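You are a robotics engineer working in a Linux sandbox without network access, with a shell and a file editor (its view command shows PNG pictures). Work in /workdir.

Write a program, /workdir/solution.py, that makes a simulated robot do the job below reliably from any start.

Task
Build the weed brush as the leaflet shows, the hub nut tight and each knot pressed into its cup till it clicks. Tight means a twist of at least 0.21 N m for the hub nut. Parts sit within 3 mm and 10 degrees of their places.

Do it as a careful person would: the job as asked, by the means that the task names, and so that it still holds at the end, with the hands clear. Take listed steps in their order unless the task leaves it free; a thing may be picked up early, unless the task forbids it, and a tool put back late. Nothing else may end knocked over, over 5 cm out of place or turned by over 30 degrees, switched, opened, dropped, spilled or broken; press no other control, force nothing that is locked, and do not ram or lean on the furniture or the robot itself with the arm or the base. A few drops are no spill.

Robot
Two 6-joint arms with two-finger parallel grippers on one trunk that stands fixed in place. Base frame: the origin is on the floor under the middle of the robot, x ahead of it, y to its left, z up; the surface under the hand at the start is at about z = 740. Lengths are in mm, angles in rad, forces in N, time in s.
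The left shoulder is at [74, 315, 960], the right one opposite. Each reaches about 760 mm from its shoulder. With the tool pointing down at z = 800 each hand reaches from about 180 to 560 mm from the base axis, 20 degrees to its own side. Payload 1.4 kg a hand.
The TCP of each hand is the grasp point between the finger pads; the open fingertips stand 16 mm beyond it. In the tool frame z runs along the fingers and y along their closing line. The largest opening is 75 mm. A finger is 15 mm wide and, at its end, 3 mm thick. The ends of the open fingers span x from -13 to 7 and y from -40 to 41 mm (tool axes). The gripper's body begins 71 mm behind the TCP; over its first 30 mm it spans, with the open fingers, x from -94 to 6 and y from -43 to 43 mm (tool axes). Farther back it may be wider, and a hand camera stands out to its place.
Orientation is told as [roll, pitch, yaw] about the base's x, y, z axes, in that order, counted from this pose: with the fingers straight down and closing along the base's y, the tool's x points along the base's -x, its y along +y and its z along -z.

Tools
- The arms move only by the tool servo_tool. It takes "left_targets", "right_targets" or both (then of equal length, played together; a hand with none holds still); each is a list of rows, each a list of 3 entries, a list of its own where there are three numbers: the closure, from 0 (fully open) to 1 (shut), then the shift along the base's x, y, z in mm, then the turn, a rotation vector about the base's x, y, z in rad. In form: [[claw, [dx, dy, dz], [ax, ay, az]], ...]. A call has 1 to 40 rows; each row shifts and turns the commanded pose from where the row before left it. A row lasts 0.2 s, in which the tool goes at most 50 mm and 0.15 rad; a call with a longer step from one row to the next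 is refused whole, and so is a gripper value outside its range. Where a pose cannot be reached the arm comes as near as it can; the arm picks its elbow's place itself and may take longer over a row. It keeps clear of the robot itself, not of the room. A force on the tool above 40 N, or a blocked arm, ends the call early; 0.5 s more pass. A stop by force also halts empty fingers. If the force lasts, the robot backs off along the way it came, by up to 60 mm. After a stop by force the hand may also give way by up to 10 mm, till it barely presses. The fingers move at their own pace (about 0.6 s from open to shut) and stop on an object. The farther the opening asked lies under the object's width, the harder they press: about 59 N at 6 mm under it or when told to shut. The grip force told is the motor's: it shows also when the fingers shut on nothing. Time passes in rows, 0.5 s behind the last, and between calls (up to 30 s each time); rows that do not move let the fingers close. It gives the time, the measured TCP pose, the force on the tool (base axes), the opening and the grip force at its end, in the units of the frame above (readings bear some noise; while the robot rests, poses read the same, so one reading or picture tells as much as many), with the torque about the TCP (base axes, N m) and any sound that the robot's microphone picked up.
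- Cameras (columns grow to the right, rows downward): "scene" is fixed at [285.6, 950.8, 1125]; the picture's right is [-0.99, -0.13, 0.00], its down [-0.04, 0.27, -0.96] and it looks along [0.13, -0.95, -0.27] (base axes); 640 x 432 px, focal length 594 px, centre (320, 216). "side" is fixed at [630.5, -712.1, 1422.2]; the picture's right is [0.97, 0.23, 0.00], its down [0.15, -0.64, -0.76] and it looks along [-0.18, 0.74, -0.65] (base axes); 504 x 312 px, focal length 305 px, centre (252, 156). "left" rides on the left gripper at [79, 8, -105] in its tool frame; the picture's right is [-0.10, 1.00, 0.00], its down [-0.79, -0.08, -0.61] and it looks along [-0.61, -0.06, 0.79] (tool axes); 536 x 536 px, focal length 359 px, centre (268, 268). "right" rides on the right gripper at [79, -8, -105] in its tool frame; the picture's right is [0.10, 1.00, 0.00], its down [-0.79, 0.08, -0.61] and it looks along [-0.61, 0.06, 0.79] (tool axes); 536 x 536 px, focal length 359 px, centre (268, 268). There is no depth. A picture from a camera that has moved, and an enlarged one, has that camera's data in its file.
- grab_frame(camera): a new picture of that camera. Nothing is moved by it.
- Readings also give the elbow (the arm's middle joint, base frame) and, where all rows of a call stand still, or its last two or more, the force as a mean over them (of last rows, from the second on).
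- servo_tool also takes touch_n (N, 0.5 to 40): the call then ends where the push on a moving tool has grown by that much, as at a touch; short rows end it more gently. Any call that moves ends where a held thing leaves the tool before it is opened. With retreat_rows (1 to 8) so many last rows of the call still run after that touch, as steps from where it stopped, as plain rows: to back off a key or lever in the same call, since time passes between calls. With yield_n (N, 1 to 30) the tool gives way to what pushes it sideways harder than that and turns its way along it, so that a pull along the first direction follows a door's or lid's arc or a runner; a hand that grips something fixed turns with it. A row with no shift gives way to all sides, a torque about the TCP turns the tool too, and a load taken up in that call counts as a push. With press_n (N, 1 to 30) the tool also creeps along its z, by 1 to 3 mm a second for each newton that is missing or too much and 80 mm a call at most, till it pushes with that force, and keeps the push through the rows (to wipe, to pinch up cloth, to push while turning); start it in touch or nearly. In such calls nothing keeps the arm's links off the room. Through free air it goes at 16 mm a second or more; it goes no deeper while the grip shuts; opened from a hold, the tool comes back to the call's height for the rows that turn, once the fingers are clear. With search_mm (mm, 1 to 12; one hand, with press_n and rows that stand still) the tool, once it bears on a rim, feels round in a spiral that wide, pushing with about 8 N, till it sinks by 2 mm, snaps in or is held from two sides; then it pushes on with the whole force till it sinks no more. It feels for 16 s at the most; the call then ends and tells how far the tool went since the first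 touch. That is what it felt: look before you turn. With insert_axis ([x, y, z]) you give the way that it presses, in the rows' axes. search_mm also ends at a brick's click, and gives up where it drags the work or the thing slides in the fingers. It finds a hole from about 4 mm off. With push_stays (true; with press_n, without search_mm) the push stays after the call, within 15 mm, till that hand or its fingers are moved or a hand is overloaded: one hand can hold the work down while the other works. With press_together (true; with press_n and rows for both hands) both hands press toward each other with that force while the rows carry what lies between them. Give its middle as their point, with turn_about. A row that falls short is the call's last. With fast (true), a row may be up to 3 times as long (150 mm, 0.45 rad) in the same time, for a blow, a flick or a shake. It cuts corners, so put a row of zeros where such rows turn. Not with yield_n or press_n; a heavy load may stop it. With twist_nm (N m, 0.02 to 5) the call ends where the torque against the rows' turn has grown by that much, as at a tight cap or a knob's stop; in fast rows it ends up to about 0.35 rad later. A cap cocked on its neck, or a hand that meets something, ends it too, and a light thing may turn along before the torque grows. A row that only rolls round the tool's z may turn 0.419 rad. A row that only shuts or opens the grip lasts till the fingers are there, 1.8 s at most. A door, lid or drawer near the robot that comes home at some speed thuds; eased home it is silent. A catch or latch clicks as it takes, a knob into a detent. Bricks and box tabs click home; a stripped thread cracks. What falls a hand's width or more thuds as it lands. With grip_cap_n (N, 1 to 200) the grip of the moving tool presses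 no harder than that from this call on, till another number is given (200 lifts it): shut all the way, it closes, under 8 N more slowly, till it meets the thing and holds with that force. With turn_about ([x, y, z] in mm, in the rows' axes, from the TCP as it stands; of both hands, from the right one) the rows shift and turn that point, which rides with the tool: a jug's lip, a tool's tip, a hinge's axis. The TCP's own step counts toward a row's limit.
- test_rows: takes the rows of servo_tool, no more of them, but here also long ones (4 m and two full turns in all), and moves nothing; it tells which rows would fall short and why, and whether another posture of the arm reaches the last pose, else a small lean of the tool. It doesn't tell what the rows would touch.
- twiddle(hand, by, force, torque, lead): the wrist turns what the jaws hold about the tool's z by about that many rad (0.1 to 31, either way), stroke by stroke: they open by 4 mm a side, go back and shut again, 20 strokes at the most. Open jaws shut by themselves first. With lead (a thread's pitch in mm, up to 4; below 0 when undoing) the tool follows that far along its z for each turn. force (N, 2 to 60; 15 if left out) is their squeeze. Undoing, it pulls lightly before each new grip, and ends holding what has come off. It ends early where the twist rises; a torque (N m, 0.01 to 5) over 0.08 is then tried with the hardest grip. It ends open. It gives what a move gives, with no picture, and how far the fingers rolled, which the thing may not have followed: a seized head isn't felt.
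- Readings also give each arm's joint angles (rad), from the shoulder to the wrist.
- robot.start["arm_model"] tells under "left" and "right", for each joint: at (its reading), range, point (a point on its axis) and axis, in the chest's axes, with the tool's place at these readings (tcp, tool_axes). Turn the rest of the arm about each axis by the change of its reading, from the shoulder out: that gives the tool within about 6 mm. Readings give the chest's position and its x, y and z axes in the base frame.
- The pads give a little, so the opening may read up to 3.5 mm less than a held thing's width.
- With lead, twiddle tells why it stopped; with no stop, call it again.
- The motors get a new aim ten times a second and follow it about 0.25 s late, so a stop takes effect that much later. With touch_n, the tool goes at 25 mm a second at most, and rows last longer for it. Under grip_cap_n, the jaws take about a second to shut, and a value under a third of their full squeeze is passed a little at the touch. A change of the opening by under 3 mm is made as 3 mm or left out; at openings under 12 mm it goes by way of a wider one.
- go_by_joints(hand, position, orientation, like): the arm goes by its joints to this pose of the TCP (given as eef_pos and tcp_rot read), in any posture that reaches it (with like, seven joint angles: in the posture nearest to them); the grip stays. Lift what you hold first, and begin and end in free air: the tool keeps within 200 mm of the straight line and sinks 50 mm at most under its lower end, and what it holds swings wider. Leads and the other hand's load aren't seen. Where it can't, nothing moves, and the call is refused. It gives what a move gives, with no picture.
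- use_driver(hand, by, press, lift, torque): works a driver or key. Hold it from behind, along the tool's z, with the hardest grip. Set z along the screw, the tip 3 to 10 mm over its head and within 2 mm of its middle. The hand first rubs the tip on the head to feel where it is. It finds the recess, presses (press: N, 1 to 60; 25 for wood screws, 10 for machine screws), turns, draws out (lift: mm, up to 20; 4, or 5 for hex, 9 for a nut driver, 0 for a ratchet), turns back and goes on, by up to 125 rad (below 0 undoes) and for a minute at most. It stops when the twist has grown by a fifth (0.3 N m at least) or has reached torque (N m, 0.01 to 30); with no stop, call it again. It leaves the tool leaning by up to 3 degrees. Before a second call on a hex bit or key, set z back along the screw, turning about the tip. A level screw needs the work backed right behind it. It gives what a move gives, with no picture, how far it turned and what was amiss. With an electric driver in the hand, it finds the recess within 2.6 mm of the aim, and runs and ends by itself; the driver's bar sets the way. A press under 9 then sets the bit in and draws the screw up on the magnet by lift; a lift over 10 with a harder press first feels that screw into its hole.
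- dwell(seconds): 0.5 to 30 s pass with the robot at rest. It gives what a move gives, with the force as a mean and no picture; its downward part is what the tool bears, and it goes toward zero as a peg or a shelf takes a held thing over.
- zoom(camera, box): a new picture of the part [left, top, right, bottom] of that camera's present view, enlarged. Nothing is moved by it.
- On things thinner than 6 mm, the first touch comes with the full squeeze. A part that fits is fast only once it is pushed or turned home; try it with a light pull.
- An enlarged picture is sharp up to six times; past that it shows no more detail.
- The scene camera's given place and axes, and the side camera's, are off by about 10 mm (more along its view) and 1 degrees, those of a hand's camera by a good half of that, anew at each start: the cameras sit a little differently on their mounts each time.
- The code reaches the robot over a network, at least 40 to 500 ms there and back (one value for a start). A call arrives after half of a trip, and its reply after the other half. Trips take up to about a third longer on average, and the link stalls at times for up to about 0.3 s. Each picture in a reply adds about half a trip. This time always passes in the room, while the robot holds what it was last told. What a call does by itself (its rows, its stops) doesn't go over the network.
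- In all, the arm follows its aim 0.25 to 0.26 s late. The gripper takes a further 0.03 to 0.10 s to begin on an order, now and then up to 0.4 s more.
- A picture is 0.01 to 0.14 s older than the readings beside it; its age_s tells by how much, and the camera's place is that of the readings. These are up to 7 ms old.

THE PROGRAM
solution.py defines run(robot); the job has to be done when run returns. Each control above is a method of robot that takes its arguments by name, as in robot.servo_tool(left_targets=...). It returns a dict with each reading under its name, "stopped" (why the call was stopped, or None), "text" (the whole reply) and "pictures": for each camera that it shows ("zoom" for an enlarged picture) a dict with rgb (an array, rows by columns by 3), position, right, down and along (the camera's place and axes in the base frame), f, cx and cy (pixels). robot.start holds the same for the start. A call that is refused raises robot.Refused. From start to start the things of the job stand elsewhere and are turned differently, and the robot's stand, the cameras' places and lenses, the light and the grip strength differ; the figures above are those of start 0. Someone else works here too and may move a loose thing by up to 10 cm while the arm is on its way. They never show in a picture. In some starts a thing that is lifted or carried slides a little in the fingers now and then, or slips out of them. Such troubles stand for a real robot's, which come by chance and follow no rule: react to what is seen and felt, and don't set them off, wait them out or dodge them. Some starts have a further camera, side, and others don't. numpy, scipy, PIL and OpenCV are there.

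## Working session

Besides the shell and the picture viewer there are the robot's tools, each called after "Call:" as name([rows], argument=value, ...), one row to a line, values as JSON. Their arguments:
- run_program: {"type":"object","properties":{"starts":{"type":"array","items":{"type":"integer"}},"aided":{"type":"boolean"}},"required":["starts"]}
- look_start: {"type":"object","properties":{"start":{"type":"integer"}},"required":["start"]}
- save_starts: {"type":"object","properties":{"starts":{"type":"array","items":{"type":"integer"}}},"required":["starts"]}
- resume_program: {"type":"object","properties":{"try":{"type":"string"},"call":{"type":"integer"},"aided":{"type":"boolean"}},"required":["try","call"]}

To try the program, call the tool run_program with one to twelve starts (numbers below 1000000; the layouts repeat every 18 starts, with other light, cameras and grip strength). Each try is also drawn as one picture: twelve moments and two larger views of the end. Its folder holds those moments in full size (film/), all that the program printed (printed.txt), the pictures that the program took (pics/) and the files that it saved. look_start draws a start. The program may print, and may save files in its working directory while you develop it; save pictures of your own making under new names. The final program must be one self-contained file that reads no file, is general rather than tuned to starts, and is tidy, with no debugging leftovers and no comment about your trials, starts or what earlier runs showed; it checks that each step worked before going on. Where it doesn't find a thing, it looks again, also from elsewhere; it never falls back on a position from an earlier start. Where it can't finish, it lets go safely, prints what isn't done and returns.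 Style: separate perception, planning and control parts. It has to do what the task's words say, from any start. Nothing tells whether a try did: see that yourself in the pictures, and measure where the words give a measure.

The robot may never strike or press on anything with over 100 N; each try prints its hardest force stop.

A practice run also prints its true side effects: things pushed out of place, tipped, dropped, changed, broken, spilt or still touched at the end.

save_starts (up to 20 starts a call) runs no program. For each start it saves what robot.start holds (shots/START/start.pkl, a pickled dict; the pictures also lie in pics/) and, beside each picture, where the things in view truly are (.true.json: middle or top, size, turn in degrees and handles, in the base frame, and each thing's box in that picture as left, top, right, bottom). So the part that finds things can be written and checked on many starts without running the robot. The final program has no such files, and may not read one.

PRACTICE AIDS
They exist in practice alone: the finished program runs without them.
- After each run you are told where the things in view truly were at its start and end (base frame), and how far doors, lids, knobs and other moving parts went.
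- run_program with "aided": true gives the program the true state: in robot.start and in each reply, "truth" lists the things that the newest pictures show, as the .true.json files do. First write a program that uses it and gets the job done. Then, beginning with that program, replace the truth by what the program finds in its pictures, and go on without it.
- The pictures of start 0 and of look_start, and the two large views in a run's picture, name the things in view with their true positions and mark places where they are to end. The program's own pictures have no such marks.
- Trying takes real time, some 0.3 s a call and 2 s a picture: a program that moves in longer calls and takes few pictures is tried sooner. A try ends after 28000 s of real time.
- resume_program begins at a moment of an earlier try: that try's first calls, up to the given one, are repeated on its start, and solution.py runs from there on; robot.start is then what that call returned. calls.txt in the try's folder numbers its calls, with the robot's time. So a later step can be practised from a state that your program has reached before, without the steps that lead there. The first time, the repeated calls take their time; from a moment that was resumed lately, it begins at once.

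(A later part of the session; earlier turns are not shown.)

```bash
cd /workdir; cat src/30_parts.py
```

```text
# ---- the parts: what a picture shows, and how well a part's pose explains it ----------

EDGE, STREAK, GRAIN, STEEL, BRASS = range(5)
FULL_CUE = (0.45, 0.6, 1.0, 0.5, 1.0)
CUE_STEPS = np.float32(8000)


class Cues:
    """What each pixel of a view tells: sharp edges, the bristles' grain and streaks, and the metals' colours."""

    def __init__(self, view, near):
        self.view, self.scale = view, max(view.scale_at(near), 2.0)
        self.visible = (view.own_hand(1.5) == 0).astype(np.float32)
        logs = self.logs()
        red, green, blue = np.moveaxis(logs, -1, 0)
        light = logs.mean(-1)
        relief = self.shaped(light, cv2.MORPH_CLOSE, 3.2) - self.shaped(light, cv2.MORPH_OPEN, 3.2)
        noise = min(np.percentile(relief[self.visible > 0], 30), 0.03)
        relief = self.shaped(self.shaped(relief, cv2.MORPH_CLOSE, 1.5), cv2.MORPH_OPEN, 3.5)
        grain = np.clip((relief - 2 * noise) / (0.09 + 2 * noise), 0, 1)
        glare = self.shaped(self.shaped(np.clip((view.rgb.min(-1) - 236.0) / 12, 0, 1).astype(np.float32),
                                        cv2.MORPH_CLOSE, 1.5), cv2.MORPH_OPEN, 6.0)
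        grain = np.maximum(grain, 0.9 * glare)
        tones = np.stack([light, 2 * (blue - red), 2 * (green - (red + blue) / 2)], -1)
        dx, dy = (cv2.Sobel(tones, -1, *order) * (self.scale / 8) for order in ((1, 0), (0, 1)))
        power, cosine, sine = dx ** 2 + dy ** 2 + 1e-9, dx ** 2 - dy ** 2, 2 * dx * dy
        sharp = self.shaped(np.sqrt(power.sum(-1)), cv2.MORPH_TOPHAT, 3.0)
        edge = sharp / (sharp + 0.08 + 3 * noise) * (1 - self.shaped(grain, cv2.MORPH_ERODE, 3.0)) / power.sum(-1)
        streak = grain / (power[..., 0] + 0.001 * (1.01 - glare))
        steel = np.tanh((blue - red - cv2.GaussianBlur(blue - red, (0, 0), 9 * self.scale)) / 0.2)
        brass = np.clip((green - blue - 0.6 * (red - green) - 0.3) / 0.3, -1, 1)
        oriented = [cosine.sum(-1) * edge, sine.sum(-1) * edge, cosine[..., 0] * streak, sine[..., 0] * streak]
        self.layers = [(np.stack(layers, -1) * CUE_STEPS).astype(np.int16) for layers in (oriented, [grain, steel, brass])]
        self.blurred = {}

    def logs(self):
        return self.view.logs(max(0.22 * self.scale, 0.55))

    def shaped(self, image, operation, size):
        """A morphological operation with a disc so many mm wide."""
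        disc = cv2.getStructuringElement(cv2.MORPH_ELLIPSE, (int(size * self.scale) | 1,) * 2)
        return cv2.morphologyEx(image, operation, disc)

    def at(self, pixels, blur):
        """The layers at pixels, blurred by so many mm, and whether the pixels show the scene."""
        step = max(int(blur * self.scale / 1.4), 1)
        if blur not in self.blurred:
            self.blurred[blur] = [cv2.GaussianBlur(image, (0, 0), blur * self.scale)[::step, ::step].copy()
                                  for image in self.layers]
        return *(sample(image, pixels / step) / CUE_STEPS for image in self.blurred[blur]), self.shows(pixels)

    def shows(self, pixels):
        return sample(self.visible, pixels) * self.view.inside(pixels)

    def colours_at(self, points):
        pixels = self.view.project(points)
        return sample(self.logs(), pixels)[self.shows(pixels) > 0.5] if len(points) else points

    def behind(self, bodies):
        """These cues without what some bodies, each given by its corners, cover."""
        rest = copy.copy(self)
        rest.visible = self.visible * (self.view.cover(bodies) == 0)
        return rest

    def of(self, part, parts):
        """These cues without what stands between the camera and a part."""
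        away = np.linalg.norm(part.middle - self.view.eye)
        return self.behind([other.surface(61) for other in parts if other is not part
                            and np.linalg.norm(other.at(0.8 * other.length) - self.view.eye) < away - 25])


class Probes:
    """Points on and round a part where a picture must show a certain cue.

    They are given in axes that turn with the viewer: across the part, toward the viewer and along the part.
    """

    def __init__(self, widest, contrast=1.0):
        self.widest, self.contrast = widest, contrast
        self.rows = []

    def add(self, cue, weight, level, points, tangents, normals, other=None, flat=False):
        """A group of probes that share a weight; they count where the cue passes a level."""
        points = np.reshape(points, (-1, 3))
        for row in zip(points, *(np.broadcast_to(part, points.shape) for part in
                                 (tangents, normals, normals if other is None else other))):
            self.rows.append(np.r_[np.concatenate(row), cue, weight / len(points), level, flat])
        table = np.array(self.rows, np.float32)
        self.points, self.tangents, self.normals, self.other = np.split(table[:, :12], 4, axis=1)
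        self.cue, self.weight, self.level, self.flat = table[:, 12:].T
        self.ideal = np.where(self.weight > 0, np.array(FULL_CUE)[self.cue.astype(int)], self.level - 0.2)

    def rim(self, weight, height, radius, cap, count=14):
        outward, tangents = ring(np.arange(count) * 360 / count + 5)
        self.add(EDGE, weight, 0.05, radius * outward + height * UP, tangents, outward, cap * UP if cap else None)

    def flanks(self, cue, weight, level, heights, radii):
        points = [[sign * radius, 0, height] for sign in (1, -1) for height, radius in np.broadcast(heights, radii)]
        self.add(cue, weight, level, points, UP, np.zeros(3))

    def face(self, cue, weight, level, height, radii, cap):
        points = np.concatenate([radius * ring(np.arange(0, 360, 45) + 7 * radius)[0] for radius in radii])
        self.add(cue, weight, level, points + height * UP, [1, 0, 0], cap * UP, flat=True)

    def seen(self, cosine):
        """Each probe's weight for viewers at angles to the part's axis, given by their cosines."""
        sine = np.sqrt(np.maximum(1 - cosine ** 2, 1e-6))
        toward = np.stack([0 * sine, sine, cosine], -1)
        facing = np.maximum(toward @ self.normals.T, toward @ self.other.T)
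        length = np.sqrt(np.maximum(1 - (toward @ self.tangents.T) ** 2, 0))
        share = np.where(self.flat > 0, np.maximum(facing, 0), length * np.clip(1 + 8 * facing, 0, 1))
        height, radius = self.widest
        travel = (height - self.points[:, 2]) * (sine / np.maximum(cosine, 0.01))[:, None]
        behind = np.hypot(self.points[:, 0], self.points[:, 1] + travel) - radius
        return self.weight * share * np.where(self.points[:, 2] < height - 2, np.clip(1 + behind / 2, 0, 1), 1)


def ring(degrees):
    """Outward and tangential directions round the z axis."""
    cosine, sine = np.cos(np.multiply(degrees, DEG)), np.sin(np.multiply(degrees, DEG))
    return np.c_[cosine, sine, 0 * sine], np.c_[-sine, cosine, 0 * sine]


def knot_probes():
    probes = Probes((61, 13))
    outline = ([24, 61], [7, 13])
    grid = np.array(list(itertools.product(np.linspace(26.5, 57.5, 7), np.linspace(25, 155, 6))))
    outward = ring(grid[:, 1])[0]
    points = (np.interp(grid[:, :1], *outline) - 0.5) * outward + grid[:, :1] * UP
    for cue, weight, level in ((STREAK, 4.0, 0.25), (GRAIN, 4.0, 0.6)):
        probes.add(cue, weight, level, points, unit(UP + 0.16 * outward), unit(outward - 0.16 * UP), flat=True)
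    probes.face(GRAIN, 6.0, 0.6, 59.5, (4, 8, 11.5), 1)
    around = np.linspace(30, 58, 5)
    probes.flanks(GRAIN, -1.5, 0.2, around, np.interp(around, *outline) + 3)
    outward, tangents = ring(np.arange(0, 360, 22.5) + 11)
    probes.add(GRAIN, -3.0, 0.25, 16 * outward + 62.5 * UP, tangents, -np.sign(outward[:, 1:2]) * UP)
    heights = np.linspace(2, 22, 6)
    probes.flanks(EDGE, 2.5, 0.15, heights, 7)
    probes.flanks(STEEL, 1.5, 0.1, heights, 5.8)
    probes.flanks(STEEL, -1.5, -0.1, heights, 8.2)
    probes.rim(2.5, 0.2, 6.8, -1)
    probes.rim(1.5, 24, 7, 0)
    grid = np.array(list(itertools.product(np.linspace(1.5, 22, 5), (70, 110))))
    outward, tangents = ring(grid[:, 1])
    for cue, weight, level in ((GRAIN, -1.5, 0.1), (STEEL, 0.8, 0.15)):
        probes.add(cue, weight, level, 7 * outward + grid[:, :1] * UP, tangents, outward, flat=True)
    return probes


def hub_probes():
    probes = Probes((15, 22), 1.9)
    probes.rim(6.0, 15, 21.8, 1, 28)
    probes.rim(3.0, 0, 22, -1, 20)
    probes.flanks(EDGE, 1.0, 0.05, (4, 8, 12), 22)
    outward, tangents = ring(np.arange(0, 360, 15) + 4)
    probes.add(EDGE, 4.0, 0.05, 9.6 * outward + 15 * UP, tangents, UP)
    probes.face(GRAIN, -2.0, 0.15, 15, (14, 18.5), 1)
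    probes.face(BRASS, -0.5, -0.8, 15, (16,), 1)
    return probes


def nut_probes():
    probes = Probes((21, 15), 1.7)
    probes.rim(5.0, 21, 14.8, 1, 24)
    probes.rim(2.0, 0, 15, -1, 20)
    probes.rim(1.0, 9, 15, 0, 16)
    probes.flanks(EDGE, 1.5, 0.05, (11, 15, 19), 15)
    outward, tangents = ring(np.arange(0, 360, 30))
    for height, cap in ((21, 1), (0, -1)):
        probes.add(EDGE, 3.0, 0.05, 4 * outward + height * UP, tangents, cap * UP)
        probes.face(BRASS, 1.0, 0.0, height, (8, 12), cap)
    grid = np.array(list(itertools.product((12, 18), (40, 70, 110, 140))))
    outward, tangents = ring(grid[:, 1])
    probes.add(BRASS, 1.5, 0.0, 15 * outward + grid[:, :1] * UP, tangents, outward, flat=True)
    return probes


PROBES = {"knot": knot_probes(), "hub": hub_probes(), "nut": nut_probes()}


def evidence(shape, feet, axes, cues, blur, buried=0.0):
    """For poses of a part: the sum of what speaks for each in some pictures, and the most that could have.

    The part is hidden from its foot up to the height buried.
    """
    probes = PROBES[shape]
    total, most = np.zeros(len(feet)), np.zeros(len(feet))
    middles = feet + axes * OUTLINES[shape][-1, 0] / 2
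    exposed = probes.points[:, 2] >= np.broadcast_to(buried, len(feet))[:, None]
    for cue in cues:
        view = cue.view
        rows = np.flatnonzero(view.inside(view.project(middles), -20 * cue.scale))
        if not len(rows):
            continue
        toward, axis = unit(view.eye - middles[rows]), axes[rows]
        sideways = unit(np.cross(toward, axis))
        frame = (np.stack([sideways, np.cross(axis, sideways), axis], 1) @ view.camera[:3, :3]).astype(np.float32)
        points = probes.points @ frame + ((feet[rows] - view.eye) @ view.camera[:3, :3]).astype(np.float32)[:, None]
        tangents = probes.tangents @ frame
        flat = points[..., :2] / np.maximum(points[..., 2:], 1)
        x, y = np.moveaxis(tangents[..., :2] - flat * tangents[..., 2:], -1, 0)
        oriented, plain, shown = cue.at(flat * view.focal + view.centre.astype(np.float32), blur)
        square = x ** 2 + y ** 2 + 1e-9
        cosine, sine = (y ** 2 - x ** 2) / square, -2 * x * y / square
        values = np.select([probes.cue == EDGE, probes.cue == STREAK, probes.cue == GRAIN, probes.cue == STEEL],
                           [(oriented[..., 0] * cosine + oriented[..., 1] * sine) * (1 + blur),
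                            oriented[..., 2] * cosine + oriented[..., 3] * sine, plain[..., 0], plain[..., 1]],
                           plain[..., 2])
        sharpness = np.clip((view.focal / points[:, :1, 2] - 1.1) / 0.7, 0.05, 1)
        weights = probes.seen((toward * axis).sum(1)) * shown * exposed[rows] * sharpness
        total[rows] += (weights * (values - probes.level)).sum(1)
        most[rows] += probes.contrast * weights @ (probes.ideal - probes.level)
    return total, most


def in_socket(bench, feet, axes):
    """Whether knots stand in a rack's hole or a cup."""
    apart = np.linalg.norm(feet[:, None, :2] - bench.marks[:, :2], axis=2).min(1)
    return (apart < 5) & (axes[:, 2] > 0.95)


def settled(bench, shape, feet, axes):
    """The poses of plain rest near given ones: standing on an end, or lying on what carries both halves."""
    length = OUTLINES[shape][-1, 0]
    middles = feet + axes * length / 2
    stations = np.linspace(-length / 2, length / 2, 10)
    flat = unit(axes * [1, 1, 0])
    lowest = bench.level(middles + stations[:, None, None] * flat).T + np.interp(stations + length / 2, *OUTLINES[shape].T)
    first, second = np.array(list(itertools.product(range(5), range(5, 10)))).T
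    slopes = (lowest[:, second] - lowest[:, first]) / (stations[second] - stations[first])
    heights = lowest[:, first] - slopes * stations[first]
    slope = np.clip(np.take_along_axis(slopes, heights.argmax(1)[:, None], 1), -0.6, 0.6)
    standing = abs(axes[:, 2:]) > 0.7
    axes = np.where(standing, np.sign(axes[:, 2:]) * UP, unit(flat + slope * UP))
    ground = bench.level(middles + 0.7 * OUTLINES[shape][0, 1] * ring(np.arange(0, 360, 60))[0][:, None]).max(0)
    if shape == "knot":
        ground = np.where(in_socket(bench, middles, axes) & (ground > BOARD_Z + 11), BOARD_Z, ground)
    middles[:, 2] = np.where(standing[:, 0], ground + length / 2, heights.max(1))
    return middles - axes * length / 2, axes


def restless(bench, shape, feet, axes):
    """A penalty for poses in which a part would float or lie inside the bench."""
    heights = np.linspace(0, OUTLINES[shape][-1, 0], 6)[:, None, None]
    down = axes * axes[:, 2:] - UP
    down /= np.maximum(np.linalg.norm(down, axis=1, keepdims=True), 0.2)
    gap = bench.support(feet + heights * axes + np.interp(heights, *OUTLINES[shape].T) * down).min(0)
    if shape == "knot":
        perched = (axes[:, 2] > 0.7) & (feet[:, 2] > BOARD_Z + 6)
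        gap = np.where(in_socket(bench, feet, axes), np.minimum(feet[:, 2] - BOARD_Z, 0), gap + 3 * perched)
    return np.minimum(0.05 * np.minimum(gap + 0.5, 0) ** 2, 3) + 0.8 * (1 - np.exp(-(np.maximum(gap - 0.5, 0) / 4) ** 2))


def climb(score, part, spread, rest=None, rounds=7, count=90):
    """A part's pose of the highest score near its present one, by sampling ever closer.

    spread is the first width in (mm, rad); rest turns any poses into those that are allowed.
    """
    random = np.random.default_rng(0)
    basis = np.array(across(part.axis))
    mean, root = np.zeros(5), np.diag([spread[0]] * 3 + [spread[1]] * 2)

    def poses(x):
        axes = unit(part.axis + x[:, 3:] @ basis)
        feet = part.middle - axes * part.length / 2 + x[:, :3]
        return rest(feet, axes) if rest else (feet, axes)

    for _ in range(rounds):
        steps = random.standard_normal((count // 2, 5)) @ root.T
        trials = mean + np.r_[steps, -steps]
        best = trials[np.argsort(-score(*poses(trials)))[:count // 7]]
        root = np.linalg.cholesky(0.75 * (best - mean).T @ (best - mean) / len(best) + 0.15 * root @ root.T)
        mean = best.mean(0)
    feet, axes = poses(mean[None])
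    return replace(part, foot=feet[0], axis=axes[0])


def showing(cues, point, border=-15):
    return [cue for cue in cues if cue.view.inside(cue.view.project(point), border * cue.scale)]


def resting_evidence(bench, shape, feet, axes, cues, blur):
    buried = (RACK_THICKNESS + 1) * in_socket(bench, feet, axes) if shape == "knot" else 0.0
    return evidence(shape, feet, axes, cues, blur, buried)


def resting_score(bench, shape, cues, blur):
    def score(feet, axes):
        total, most = resting_evidence(bench, shape, feet, axes, cues, blur)
        return total / np.sqrt(0.1 * most + 0.5) - restless(bench, shape, feet, axes)
    return score


def quality(bench, part, cues):
    """How clearly pictures show a resting part at its pose, from 0 to about 1."""
    total, most = resting_evidence(bench, part.shape, part.foot[None], part.axis[None], cues, 0.5)
    return total[0] / (most[0] + 0.5)


def refined(bench, part, cues, freely=False):
    """A part's pose, fitted to pictures from a first guess: one of plain rest, or freely any."""
    cues = showing(cues, part.middle, -35)
    rest = None if freely else functools.partial(settled, bench, part.shape)
    for blur, spread in ((1.5, (2.0, 0.1)), (0.5, (0.8, 0.04))):
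        part = climb(resting_score(bench, part.shape, cues, blur), part, spread, rest, 7 if freely else 4)
    return part


def level_spots(bench, step):
    """Points on the board and on the table round it."""
    x, y = np.meshgrid(np.arange(-236, 146, step), np.arange(-470, 471, step))
    spots = carry(bench.board, np.c_[x.ravel(), y.ravel(), np.zeros(x.size)])
    spots[:, 2] = bench.level(spots)
    return spots[(bench.surroundings(spots) > -12) & (np.linalg.norm(spots - bench.disc[:3, 3], axis=1) > 25)]


def spots_near(bench, point, radius):
    spots = level_spots(bench, 3.0)
    return spots[np.linalg.norm(spots[:, :2] - point[:2], axis=1) < radius]


def pooled(points, cues, layer, blur):
    """A plain layer's mean at points, over the views that show them."""
    total, count = np.zeros(len(points)), np.zeros(len(points))
    for cue in cues:
        _, plain, shown = cue.at(cue.view.project(points), blur)
        total += plain[:, layer] * shown
        count += shown
    return total / (count + 0.05)


def trial_poses(bench, shape, cues, spots):
    """Poses of plain rest at spots that are worth a closer look."""
    if shape != "knot":
        if shape == "nut":
            spots = spots[pooled(spots + 18 * UP, cues, 2, 2.0) > -0.5]
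        return spots, np.tile(UP, (len(spots), 1))
    holes = bench.marks[len(CUPS):] - RACK_THICKNESS * UP
    holes = holes[cdist(holes[:, :2], spots[:, :2]).min(1) < 5]
    standing = np.r_[holes, spots[pooled(spots + 56 * UP, cues, 0, 3.0) > 0.6]]
    heads = spots[::2][(pooled(spots[::2] + 10 * UP, cues, 0, 3.0) > 0.6) & (bench.others(spots[::2] + 10 * UP) > 0)]
    headings = ring(np.arange(0, 360, 15))[0]
    feet = np.r_[standing, (heads[:, None] - 45 * headings).reshape(-1, 3)]
    return feet, np.r_[np.tile(UP, (len(standing), 1)), np.tile(headings, (len(heads), 1))]


def overlap(first, second):
    """How deep two parts lie in each other."""
    return -min(a.distance(np.r_[b.surface(4.0, 16), b.at(np.linspace(0, b.length, 8))]).min()
                for a, b in ((first, second), (second, first)))


def find_parts(bench, shape, cues, spots, tries):
    """Rival poses of parts of a shape that pictures show at spots, and that the bench doesn't list."""
    feet, axes = trial_poses(bench, shape, cues, spots)
    if not len(feet):
        return []
    score = resting_score(bench, shape, cues, 1.5)
    chunks = [settled(bench, shape, feet[rows], axes[rows]) for rows in np.array_split(range(len(feet)), len(feet) // 1000 + 1)]
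    feet, axes = map(np.concatenate, zip(*chunks))
    scores = np.concatenate([score(*chunk) for chunk in chunks])
    middles = feet + axes * OUTLINES[shape][-1, 0] / 2
    scores[bench.others(middles) < 0] = 0
    found = []
    while scores.max() > 0.3 and len(found) < tries:
        best = scores.argmax()
        part = refined(bench, Part(shape, feet[best], axes[best]), cues)
        part.clearness = quality(bench, part, cues)
        found.append(part)
        scores[(np.linalg.norm(middles - middles[best], axis=1) < 14) & (axes @ axes[best] > 0.8)] = 0
        if part.clearness > 0.55:
            scores[part.distance(middles) < 3] = 0
    return [part for part in found if part.clearness > 0.28]


# Redness and lightness of the bristles against the wood, as logarithms.
TONES = {"white": (-0.2, -0.02), "brown": (0.3, -0.73), "black": (-0.33, -1.15)}


def note_colour(bench, knot, cues):
    """Adds what pictures show of a knot's colour to what was seen of it before."""
    bristles = knot.at(np.linspace(52 if knot.axis[2] > 0.7 else 38, 58, 5))[:, None] + 4 * ring(np.arange(0, 360, 60))[0]
    wood = knot.middle + np.concatenate([radius * ring(np.arange(0, 360, 10))[0] for radius in (28, 40, 55, 75)])
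    wood[:, 2] = bench.level(wood)
    wood = wood[(wood[:, 2] >= BOARD_Z) & (np.linalg.norm(wood - bench.disc[:3, 3], axis=1) > DISC_RADIUS + 8)]
    for cue in cues:
        own, reference = cue.colours_at(bristles.reshape(-1, 3)), cue.colours_at(wood)
        if len(own) > 25 and len(reference) > 15:
            red, green, blue = np.median(own, 0) - np.median(reference, 0)
            knot.tones += ((red - blue, (red + green + blue) / 3),)
    if knot.tones:
        tone = np.median(knot.tones, 0)
        knot.colour = min(TONES, key=lambda colour: np.linalg.norm((tone - TONES[colour]) / (0.14, 0.2)))


def hexagon_corner(hub, cues):
    """The direction of a corner of the hub's six-sided hole."""
    plane = np.array(across(hub.axis))
    angles = np.arange(0, 60, 0.5)
    outward, tangents = (directions[:, :2] @ plane for directions in ring(np.add.outer(angles, np.arange(30, 360, 60)).ravel()))
    sides = hub.at(hub.length) + outward * np.linspace(7, 10.5, 15)[:, None, None] + tangents * np.linspace(-3.2, 3.2, 7)[:, None, None, None]
    total = np.zeros(len(angles))
    for cue in cues:
        light = cue.logs().mean(-1)
        inside, outside = (cue.view.project(sides + step * outward) for step in (-0.3, 0.3))
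        change = (sample(light, outside) - sample(light, inside)) * cue.shows(outside)
        total += np.sqrt(abs(change.mean(0)).max(0)).reshape(len(angles), 6).sum(1)
    return ring([angles[ndimage.gaussian_filter1d(total, 4, mode="wrap").argmax()]])[0][0, :2] @ plane


def refit(bench, part, cues):
    """Fits a resting part anew: its pose, in which plain rest goes before any other, and its colour or its hexagon."""
    fit = refined(bench, part, cues)
    clearness = quality(bench, fit, cues)
    if clearness < 0.55:
        free = max((refined(bench, guess, cues, freely=True) for guess in (part, fit)), key=lambda pose: quality(bench, pose, cues))
        if 0.83 * quality(bench, free, cues) - 0.05 > clearness:
            fit, clearness = free, 0.9 * quality(bench, free, cues)
    part.foot, part.axis, part.clearness = fit.foot, fit.axis, clearness
    if part.shape == "knot":
        note_colour(bench, part, cues)
    if part.shape == "hub":
        part.corner = hexagon_corner(part, showing(cues, part.middle))


def review_patch(bench, views, spots, shapes):
    """Checks the listed parts at some spots, and gives the rival poses of further ones."""
    cues = []
    for view in views:
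        shown = spots[view.inside(view.project(spots), 10)]
        if len(shown) > 0.02 * len(spots):
            cues.append(Cues(view, shown.mean(0) + 10 * UP))
    for part in [part for part in bench.parts if not part.fitted and cdist([part.middle[:2]], spots[:, :2]).min() < 4]:
        clear = [cue.of(part, bench.parts) for cue in showing(cues, part.middle, 5)]
        if resting_evidence(bench, part.shape, part.foot[None], part.axis[None], clear, 0.5)[1][0] > 2.2:
            refit(bench, part, clear)
            if part.clearness < 0.33:
                bench.parts.remove(part)
    found = [part for shape in shapes for part in find_parts(bench, shape, cues, spots, 28 if shape == "knot" else 5)]
    found = without_rivals(found, bench.parts)
    for part in found:
        refit(bench, part, [cue.of(part, bench.parts + found) for cue in showing(cues, part.middle, -35)])
    return found


def without_rivals(parts, listed):
    """The clearest of some parts that lie neither in each other nor in listed ones."""
    kept = []
    for part in sorted(parts, key=lambda part: -part.clearness):
        if all(overlap(part, other) < 5.5 for other in kept + listed if np.linalg.norm(part.middle - other.middle) < 70):
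            kept.append(part)
    return kept


def review(bench, views, spots):
    """Brings the bench's list of loose parts up to date with what pictures show of some spots."""
    shapes = [shape for shape in COUNTS if shape == "knot" or not bench.listed(shape)]
    patches = np.array_split(spots, len(spots) // 5000 + 1)
    found = [part for patch in patches for part in review_patch(bench, views, patch, shapes)]
    for part in without_rivals(found, bench.parts):
        missing = COUNTS[part.shape] - len(bench.listed(part.shape))
        if part.clearness > 0.3 if missing > 0 else part.shape == "knot" and part.clearness > 0.5:
            bench.parts.append(part)


# ---- what a hand holds, and where it is to go -----------------------------------------

def seen_in_hand(guess, pivot, cues):
    """A held part's pose from pictures, and how clearly it shows there.

    A single picture hardly tells depth, so then the part slides along its axis only if it shows badly otherwise.
    """
    def score(blur, hold):
        def at(feet, axes):
            shift = feet + pivot * axes - guess.at(pivot)
            astray = np.log1p((shift ** 2).sum(1) / 1.5 ** 2) + np.log1p(((axes - guess.axis) ** 2).sum(1) / (3 * DEG) ** 2)
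            return evidence(guess.shape, feet, axes, cues, blur)[0] - 0.12 * astray - hold * (shift @ guess.axis) ** 2
        return at

    fits = []
    near = (0.5, 0.0, [(1.5, (2.0, 0.04))]) if len(cues) == 1 else (0.01, 0.0, [(3.0, (3.5, 0.05)), (1.5, (1.5, 0.04))])
    for hold, handicap, stages in (near, (0.0, 0.1, [(3.0, (6.0, 0.2)), (1.5, (2.0, 0.06))])):
        fit = guess
        for blur, spread in stages + [(0.5, (0.8, 0.02)), (0.3, (0.4, 0.01))]:
            fit = climb(score(blur, hold), fit, spread)
        total, most = evidence(fit.shape, fit.foot[None], fit.axis[None], cues, 0.5)
        fits.append((fit, total[0] / (most[0] + 0.5) - handicap))
        if fits[-1][1] > 0.55:
            break
    return max(fits, key=lambda entry: entry[1])


def disc_motion(view, bench, hiding, reach):
    """The motion that takes the disc from where the bench lists it to where a picture shows its cups, or None.

    hiding are further bodies in the way, each given by its corners.
    """
    hidden = view.own_hand(2) | view.cover([part.surface(61) for part in bench.parts] + hiding)
    places, middle = bench.marks, bench.disc[:3, 3]
    found, pixels = sight_marks(view, places, hidden, reach, range(len(CUPS)))
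    if not len(found):
        return None
    rays = view.rays(pixels)
    seen = view.eye + rays * (middle[2] - view.eye[2]) / rays[:, 2:]
    noise = 0.2 + 0.6 / np.array([[view.scale_at(point)] for point in seen])

    def motion(x):
        return nudged(np.eye(4), np.array([0, 0, x[2] / 100, x[0], x[1], 0]), middle)

    def misfit(x):
        return np.r_[((carry(motion(x), places[found]) - seen) / noise)[:, :2].ravel(), x / (0.4 * reach)]

    return motion(least_squares(misfit, np.zeros(3), loss="soft_l1").x)


def disc_turn(view, bench):
    """The turn of the disc about its middle that best explains where a picture shows empty cups and fitted knots."""
    middle, angles = bench.disc[:3, 3], np.arange(-180, 180) * DEG
    pixels = view.project(level_grid(middle, 130, 1.0))
    visible = (view.inside(pixels) & (sample(view.own_hand(3), pixels) == 0)).astype(np.float32)
    response, share = ring_response(sample(view.logs(0.5)[..., 1], pixels), visible, 1.0)
    response = cv2.dilate(np.clip(response, 0, 0.4) * (share > 0.7), np.ones((5, 5)))
    places = (carry(bench.disc, CUPS) - middle) @ about(2, -angles)
    free = [cup for colour in COLOURS for cup in bench.free_cups(colour)]
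    score = 2.5 * sample(response, places[..., :2] + 130)[:, free].sum(1) - 0.3 * abs(angles)
    cues = [Cues(view, middle)]
    for cup in sorted(set(range(len(CUPS))) - set(free)):
        feet = middle + places[:, cup] - CUP_DEPTH * UP
        total, most = evidence("knot", feet, np.tile(UP, (len(feet), 1)), cues, 3.0, CUP_DEPTH + 1)
        score += 2 * total / (most + 0.5)
    return nudged(np.eye(4), np.r_[angles[score.argmax()] * UP, 0, 0, 0], middle)
```

```bash
cd /workdir; cat src/40_plan.py src/45_grips.py
```

```text
# ======================================================================================
# Planning: where to look from, how to grip, and what is in the way
# ======================================================================================

def rest_pose(model):
    """Where a hand waits, clear of the work and of the other hand."""
    heading = SIDE[model.hand] * 25 * DEG
    place = model.linkage.base + [240 * np.cos(heading), 240 * np.sin(heading), 20]
    return pose(leaning(heading), place)


def aimed_pose(model, target, distance, lean=0.0, roll=0.0, tip=0.0, sight=(-0.28, 0.0, 0.96)):
    """A tool pose that has a target at a distance from the camera, along a line of sight (tool axes)."""
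    place = target
    for _ in range(6):
        rotation = leaning(model.heading_to(place), lean, roll, tip)
        tool = pose(rotation, target - rotation @ (distance * unit(sight) + model.mount[:3, 3]))
        place = tool[:3, 3] - rotation @ model.linkage.hand
    return tool


def calibration_poses(model, middle):
    """Varied views of the disc, the far ones first."""
    side = SIDE[model.hand]
    wishes = [(400, 12, 0, 0), (340, 15, 50, -12), (310, 20, 95, -20), (320, 25, 40, 15),
              (300, 32, 0, 0), (300, 25, -45, -12), (320, 20, -95, 15), (250, 15, -15, 0)]
    poses = []
    for distance, lean, roll, tip in wishes:
        for extra in range(0, 30, 3):
            tool = aimed_pose(model, middle, distance, (lean + extra) * DEG, side * roll * DEG, side * tip * DEG)
            tool[2, 3] = max(tool[2, 3], BOARD_Z + 130)
            if model.slack(tool) > 8 * DEG:
                poses.append(tool)
                break
    return poses


def viewing_pose(model, target, distance, roll=0.0):
    """The steepest view of a target that the arm reaches, or None."""
    for lean in range(-15, 55, 3):
        tool = aimed_pose(model, target, distance, lean * DEG, roll)
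        if model.slack(tool) > 6 * DEG:
            return tool
    return None


def survey_spots(hand, board, offset=(0, 0)):
    """Overlapping spots on a hand's half of the board, in the order of one sweep."""
    rows = [(-175, (350, 215, 70)), (-50, (100, 240, 380)), (75, (350, 215, 75))]
    return [carry(board, [x + offset[0], SIDE[hand] * (y + offset[1]), -CUP_TOP]) for x, columns in rows for y in columns]


def side_glance(bench, model, tool, point, balls):
    """A tool pose that sees a point from another side than a given one does, or None."""
    for step in (22, -22, 14, -14):
        for axis in (0, 1):
            aside = nudged(backed(tool, 25), np.r_[step * DEG * tool[:3, axis], 0, 0, 0], point)
            if model.slack(aside) > 4 * DEG and min(room(bench, limb_balls(model, aside, balls))) > 15:
                return aside
    return None


# ---- the hand as a solid -------------------------------------------------------------

def finger_points():
    """Points on a finger's two faces, with y counted from its pad."""
    levels, back, inner, outer = [-70, -48, -14, 16], [-94, -56, -28, -5], [2, 2, 0.7, 0], [24, 23, 8.5, 3]
    points = []
    for z in (16, 11, 5, -2, -10, -19, -28, -38, -48, -59, -70):
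        start = np.interp(z, levels, back)
        for x in np.linspace(start, 6, int(np.clip(2.6 - start / 11, 3, 6))):
            points += [[x, np.interp(z, levels, face), z] for face in (inner, outer)]
    return np.array(points)


FINGER_POINTS = finger_points()
TIP_CORNERS = np.array(list(itertools.product((-5.0, 6.0), (0.0, 3.0), [FINGER_TIP])))
# Balls (x, y, z, radius) that fill the gripper's body, its motor and the camera's bar.
BODY_BALLS = np.array([[x, y, -86, 20] for x in np.linspace(-81, -7, 4) for y in (-30, 0, 30)]
                      + [[-44, 0, z, 35] for z in (-115, -140)] + [[x, 0, -123, 12] for x in (0, 20, 40, 60)])


def paired(points, opening):
    """Points of one finger, on both fingers at an opening."""
    points = points + [0, opening / 2, 0]
    return np.r_[points, points * [1, -1, 1]]


def hand_balls(model, opening):
    """The hand in its tool frame, as balls."""
    fingers = paired(FINGER_POINTS, opening)
    camera = carry(model.told_mount, list(itertools.product((-6, 6), (-6, 6), (-14, -26))))
    return np.r_[np.c_[fingers, np.zeros(len(fingers))], BODY_BALLS, np.c_[camera, np.full(8, 10.0)]]


def part_balls(part):
    points = np.r_[part.surface(), [part.foot]]
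    return np.c_[points, np.zeros(len(points))]


def arm_balls(model, tools):
    """The forearm and the wrist at tool poses, as balls."""
    elbow, wrist, flange = model.linkage.joints_at(model.linkage.solve(tools))
    centres = np.stack([elbow + share * (wrist - elbow) for share in (0.25, 0.5, 0.75, 1)] + [flange], -2)
    return np.concatenate([centres, np.full(centres.shape[:-1] + (1,), 38.0)], -1)


def limb_balls(model, tools, balls):
    return np.concatenate([placed(tools, balls), arm_balls(model, tools)], -2)


def gap_between(first, second):
    """The least distance between two sets of balls."""
    return (cdist(first[:, :3], second[:, :3]) - first[:, 3:] - second[:, 3]).min()


def gaps_to(bench, balls, but=(), floor=True):
    """For sets of balls: the least distance to what is fixed, to loose parts and to the surroundings; up to 25 mm."""
    centres, radii = balls[..., :3], balls[..., 3]
    fixed, loose = np.full((2,) + radii.shape, 25.0)
    low = centres[..., 2] - radii < BOARD_Z + 100
    if low.any():
        points, spare = centres[low], radii[low]
        standing = [part for part in bench.parts if part.fitted]
        fixed[low] = np.minimum(bench.support(points) if floor else bench.fixture(points),
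                                bench.others(points, [part for part in standing if part not in but], 75)) - spare
        loose[low] = bench.others(points, [part for part in bench.parts if part not in [*but, *standing]], 75) - spare
    return [np.minimum(gap.min(-1), 25) for gap in (fixed, loose, bench.surroundings(centres) - radii - 4)]


def room(bench, balls, but=(), floor=True):
    """For sets of balls: the least distance to what does not give way, and to what does."""
    fixed, loose, around = gaps_to(bench, balls, but, floor)
    return np.minimum(fixed, around), loose


def backed(tools, distance):
    """Tool poses drawn back along the fingers."""
    return shifted(tools, -distance * tools[..., :3, 2])


# ---- grips ---------------------------------------------------------------------------

@dataclass(frozen=True)
class Seat:
    """A place to hold a part by: its height over the foot, its width, and the spot on the pads that meets it."""
    height: float
    width: float
    pad: tuple


FERRULE = Seat(11.5, 14.0, (-1, 0, 9.5))
HEAD = Seat(52.0, 24.5, (0, 0, 7))
HUB_RIM = Seat(8.5, 44.0, (0, 0, 10))
NUT_HEAD = Seat(15.0, 30.0, (0, 0, 10))
LEANS = np.arange(5, 51, 5) * DEG
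# The angles of grips on a knot that leave its other end free for the other hand.
SIDE_ON = {FERRULE: np.r_[np.arange(-160, -64, 5), np.arange(85, 161, 5)] * DEG,
           HEAD: np.r_[np.arange(-100, -29, 5), np.arange(50, 131, 5)] * DEG}
APPROACH = 65.0


@dataclass
class Grip:
    """A way for a hand to take a part. The angle is that between the part's axis and the way back along the fingers."""
    hand: str
    seat: Seat
    angle: float
    tool: np.ndarray
    opening: float
    cost: float
    onward: callable = None    # the cost of what follows the grip, for tool poses and their angles


def grip_poses(part, seat, spins, angles):
    """Tool poses with the pads on a seat, spun about the part's axis and leant from it."""
    rotation = np.column_stack([*across(part.axis), part.axis]) @ leaning(spins, angles)
    return pose(rotation, part.at(seat.height) - rotation @ seat.pad)


def shortfall(value, wanted):
    return np.maximum(wanted - value, 0)


def posture_cost(model, tools):
    """How awkward tool poses are for an arm; infinite out of reach."""
    angles = model.rough_angles(tools)
    slack = model.linkage.slack(angles) / DEG
    cost = 0.02 * shortfall(slack, 10) ** 2 + (angles[..., 4] / (45 * DEG)) ** 2 + 0.4 * (angles[..., 5] / (90 * DEG)) ** 2
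    return np.where(slack > 1.5, cost + (shortfall(angles[..., 2], 62 * DEG) / (12 * DEG)) ** 2, np.inf)


def crowding_cost(fixed, loose):
    """How tight a place is; infinite where the hand would hit something."""
    cost = 0.25 * shortfall(fixed, 5) ** 2 + 0.12 * shortfall(loose, 5) ** 2
    return np.where((fixed > 0.3) & (loose > -4), cost, np.inf)


def lifted_clear(bench, tools, seat, opening):
    """How far tool poses must rise for the fingertips to clear the ground, shut, and nearly to clear it, open."""
    gaps = [bench.ground(placed(tools, np.c_[paired(TIP_CORNERS, width), np.zeros(8)])[..., :3]).min(-1) - wanted
            for width, wanted in ((seat.width, 0.8), (opening, -1.2))]
    return shortfall(np.minimum(*gaps), 0)


def bite(tools, part, seat):
    """How far the fingertips reach past a part's axis."""
    across_part = unit(np.cross(tools[:, :3, 1], part.axis))
    across_part *= np.sign((across_part * tools[:, :3, 2]).sum(1, keepdims=True))
    corners = placed(tools, np.c_[TIP_CORNERS, np.zeros(4)])[..., :3] - part.at(seat.height)
    return np.einsum("tcx,tx->tc", corners, across_part).max(1)


# Ways to straddle a part: the gaps to its two sides, and how much higher than usual.
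STRADDLES = [(6, 6, 0), (4, 4, 0), (5, 5, 2.5), (2, 5, 0), (5, 2, 0), (2.5, 2.5, 0), (5, 5, 4.5), (2, 5, 2.5), (5, 2, 2.5),
             (0, 5, 0), (5, 0, 0), (0, 5, 2.5), (5, 0, 2.5)]


def ways_to_pick(bench, model, part, seat, angles, onward=None, near=None):
    """A hand's grips on a resting part, the best first. near is a tool pose to keep to."""
    spins, angles = (grid.ravel() for grid in np.meshgrid(np.arange(0, 360, 5) * DEG, angles))
    tools = grip_poses(part, seat, spins, angles)
    cost = posture_cost(model, tools) + np.where(tools[:, 2, 2] < -0.4, 4 * tools[:, 2, 1] ** 2, np.inf)
    cost += sum(12.0 * (turn_between(tools, tool) < 30 * DEG) for tool in part.tried)
    if near is not None:
        turned = turn_between(tools, near) / DEG
        cost += np.where(turned < 33, (turned / 12) ** 2, np.inf)
    keep = np.isfinite(cost)
    tools, angles, cost = tools[keep], angles[keep], cost[keep]
    if onward and len(tools):
        cost = cost + onward(tools, angles)
    keep = np.argsort(cost)[:min(np.isfinite(cost).sum(), 400)]
    tools, angles, cost = tools[keep], angles[keep], cost[keep]
    lying, closing = abs(part.axis[2]) < 0.7, tools[:, :3, 1]
    upward = (UP - closing[:, 2:] * closing) / (1 - closing[:, 2:] ** 2)
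    grips = []
    for first, second, higher in STRADDLES:
        opening = seat.width + first + second
        tried = shifted(tools, (first - second) / 2 * closing)
        rise = lifted_clear(bench, tried, seat, opening) + higher
        tried = shifted(tried, rise[:, None] * upward)
        depth = bite(tried, part, seat) if lying else 7 - rise
        base = cost + 0.12 * (6 - min(first, second)) ** 2 + np.where(depth > 2, 0.35 * shortfall(depth, 6) ** 2, np.inf)
        keep = np.flatnonzero(base < min([grip.cost for grip in grips], default=np.inf))
        balls = hand_balls(model, opening)
        rough = base[keep] + crowding_cost(*room(bench, placed(tried[keep], balls), [part], floor=False))
        for index in keep[np.argsort(rough)[:min(np.isfinite(rough).sum(), 8)]]:
            total = base[index] + approach_cost(bench, model, part, tried[index], balls)
            if np.isfinite(total):
                grips.append(Grip(model.hand, seat, angles[index], tried[index], opening, float(total), onward))
    return sorted(grips, key=lambda grip: grip.cost)


def renewed_grip(bench, model, part, grip):
    """The best grip near a planned one on a part that has been seen anew, or None."""
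    return next(iter(ways_to_pick(bench, model, part, grip.seat, [grip.angle], grip.onward, grip.tool)), None)


def approach_cost(bench, model, part, tool, balls):
    """How tight the hand's way to a grip is; infinite if it is barred."""
    way = np.array([backed(tool, distance) for distance in (0, 4, 9, 18, 30, 45, APPROACH)] + [shifted(tool, 16 * UP)])
    limb = limb_balls(model, way, balls)
    fixed, loose = room(bench, limb, [part], floor=False)
    body = room(bench, limb[0, 2 * len(FINGER_POINTS):], [part])[0]
    return crowding_cost(min(fixed.min(), body), loose.min()) if np.isfinite(posture_cost(model, way).max()) else np.inf


def placing_costs(bench, model, tools, width, rise):
    """The cost of setting a part down at tool poses, from so far above, and of letting go."""
    cost = posture_cost(model, tools) + 0.5 * posture_cost(model, shifted(tools, rise * UP))
    keep = np.isfinite(cost)
    if keep.any():
        way = np.stack([tools[keep], backed(tools[keep], 25)])
        fixed, loose = room(bench, placed(way, hand_balls(model, width + 10)))
        cost[keep] += crowding_cost(fixed.min(0), loose.min(0) - 2)
    return cost


def lean_costs(bench, model, goal, seat):
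    """For each of the leans, the cost of setting a part down at its goal with that grip."""
    spins, angles = np.meshgrid(np.arange(0, 360, 5) * DEG, LEANS)
    costs = placing_costs(bench, model, grip_poses(goal, seat, spins, angles), seat.width, 25)
    return costs.min(1) + ((LEANS - 15 * DEG) / (25 * DEG)) ** 2


def by_lean(costs):
    """The onward cost of grips from a table of the leans' costs."""
    return lambda _, angles: costs[np.searchsorted(LEANS, angles)]


def aligning(held, goal, spins):
    """Tool poses that bring a part, given in the tool frame, to its goal, spun about the axis."""
    frames = [np.column_stack([first, np.cross(part.axis, first), part.axis]) for part in (goal, held)
              for first in [across(part.axis)[0] if held.corner is None else unit(part.corner)]]
    rotation = frames[0] @ about(2, spins) @ frames[1].T
    return pose(rotation, goal.foot - rotation @ held.foot)


def fitting_spins(held):
    return np.arange(0, 360, 3 if held.corner is None else 60) * DEG


def best_placing(bench, model, held, goal, width, rise, near=None):
    """The best tool pose for setting a held part down at its goal, or None. near is a pose to keep to."""
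    tools = aligning(held, goal, fitting_spins(held))
    costs = placing_costs(bench, model, tools, width, rise)
    if near is not None:
        costs += (turn_between(tools, near) / (3 * DEG)) ** 2
    return tools[costs.argmin()] if np.isfinite(costs.min()) else None


def between_pads(part, seat):
    """A part's pose in the tool frame after the pads have centred it and turned it into their plane."""
    axis = unit(part.axis * [1, 0, 1])
    corner = None if part.corner is None else unit(part.corner - axis * (part.corner @ axis))
    return replace(part, foot=part.at(seat.height) * [1, 0, 1] - seat.height * axis, axis=axis, corner=corner)


# ---- which knot goes where, by which hands --------------------------------------------

def other_hand(name):
    return HANDS[name == HANDS[0]]


@dataclass
class Errand:
    """A knot's way to a cup: the first grip, then the seats by which the hands take it from each other in turn."""
    knot: Part
    cup: int
    grip: Grip
    passes: tuple
    leans: np.ndarray    # the costs of the leans for the last hand
    cost: float


def seated_knot(bench, cup):
    return Part("knot", carry(bench.disc, CUPS[cup]) - CUP_DEPTH * UP, UP)


def errands_for(bench, models, knot, cup, leans, picks):
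    """The ways to bring one knot to one cup; picks keeps the grips that do not depend on the cup."""
    for name, model in models.items():
        own, other = leans[name], leans[other_hand(name)]
        if knot.axis[2] > 0.5 and np.isfinite(own.min()):
            grips = ways_to_pick(bench, model, knot, HEAD, LEANS, by_lean(own))
            if grips:
                yield Errand(knot, cup, grips[0], (), own, grips[0].cost)
                continue
        for seat, passes, last in ((FERRULE, (HEAD,), other), (HEAD, (FERRULE, HEAD), own)):
            if np.isfinite(last.min()):
                if (knot, name, seat) not in picks:
                    picks[knot, name, seat] = ways_to_pick(bench, model, knot, seat, pick_angles(knot, seat), end_on_cost)
                for grip in picks[knot, name, seat][:1]:
                    yield Errand(knot, cup, grip, passes, last, grip.cost + last.min() + 2.5 * len(passes) - 1.5)


def end_on_cost(_, angles):
    """How awkward it is to pass on a knot that points away from the hand."""
    return (shortfall(125 * DEG, abs(angles)) / (18 * DEG)) ** 2


def pick_angles(knot, seat):
    return LEANS if seat is HEAD and knot.axis[2] > 0.8 else SIDE_ON[seat]


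def in_the_way(bench, cup):
    """The loose parts that stand in a cup or lie over it."""
    column = seated_knot(bench, cup).at(np.linspace(12, 80, 8))
    return [part for part in bench.parts if not part.fitted and part.distance(column).min() < 10]


def next_errand(bench, models, knots, cups):
    """The best errand to the hardest of some cups that can be served, or None."""
    leans = {cup: {name: lean_costs(bench, model, seated_knot(bench, cup), HEAD) for name, model in models.items()}
             for cup in cups}
    picks, best = {}, None
    for cup in sorted(cups, key=lambda cup: -sum(min(costs.min(), 12) for costs in leans[cup].values())):
        for knot in (knot for knot in knots if in_the_way(bench, cup) in ([], [knot])):
            for errand in errands_for(bench, models, knot, cup, leans[cup], picks):
                errand.cost += 3 * knot.failures - 8 * (np.linalg.norm(knot.middle - bench.disc[:3, 3]) < DISC_RADIUS)
                if best is None or errand.cost < best.cost:
                    best = errand
        if best:
            return best
    return None
```

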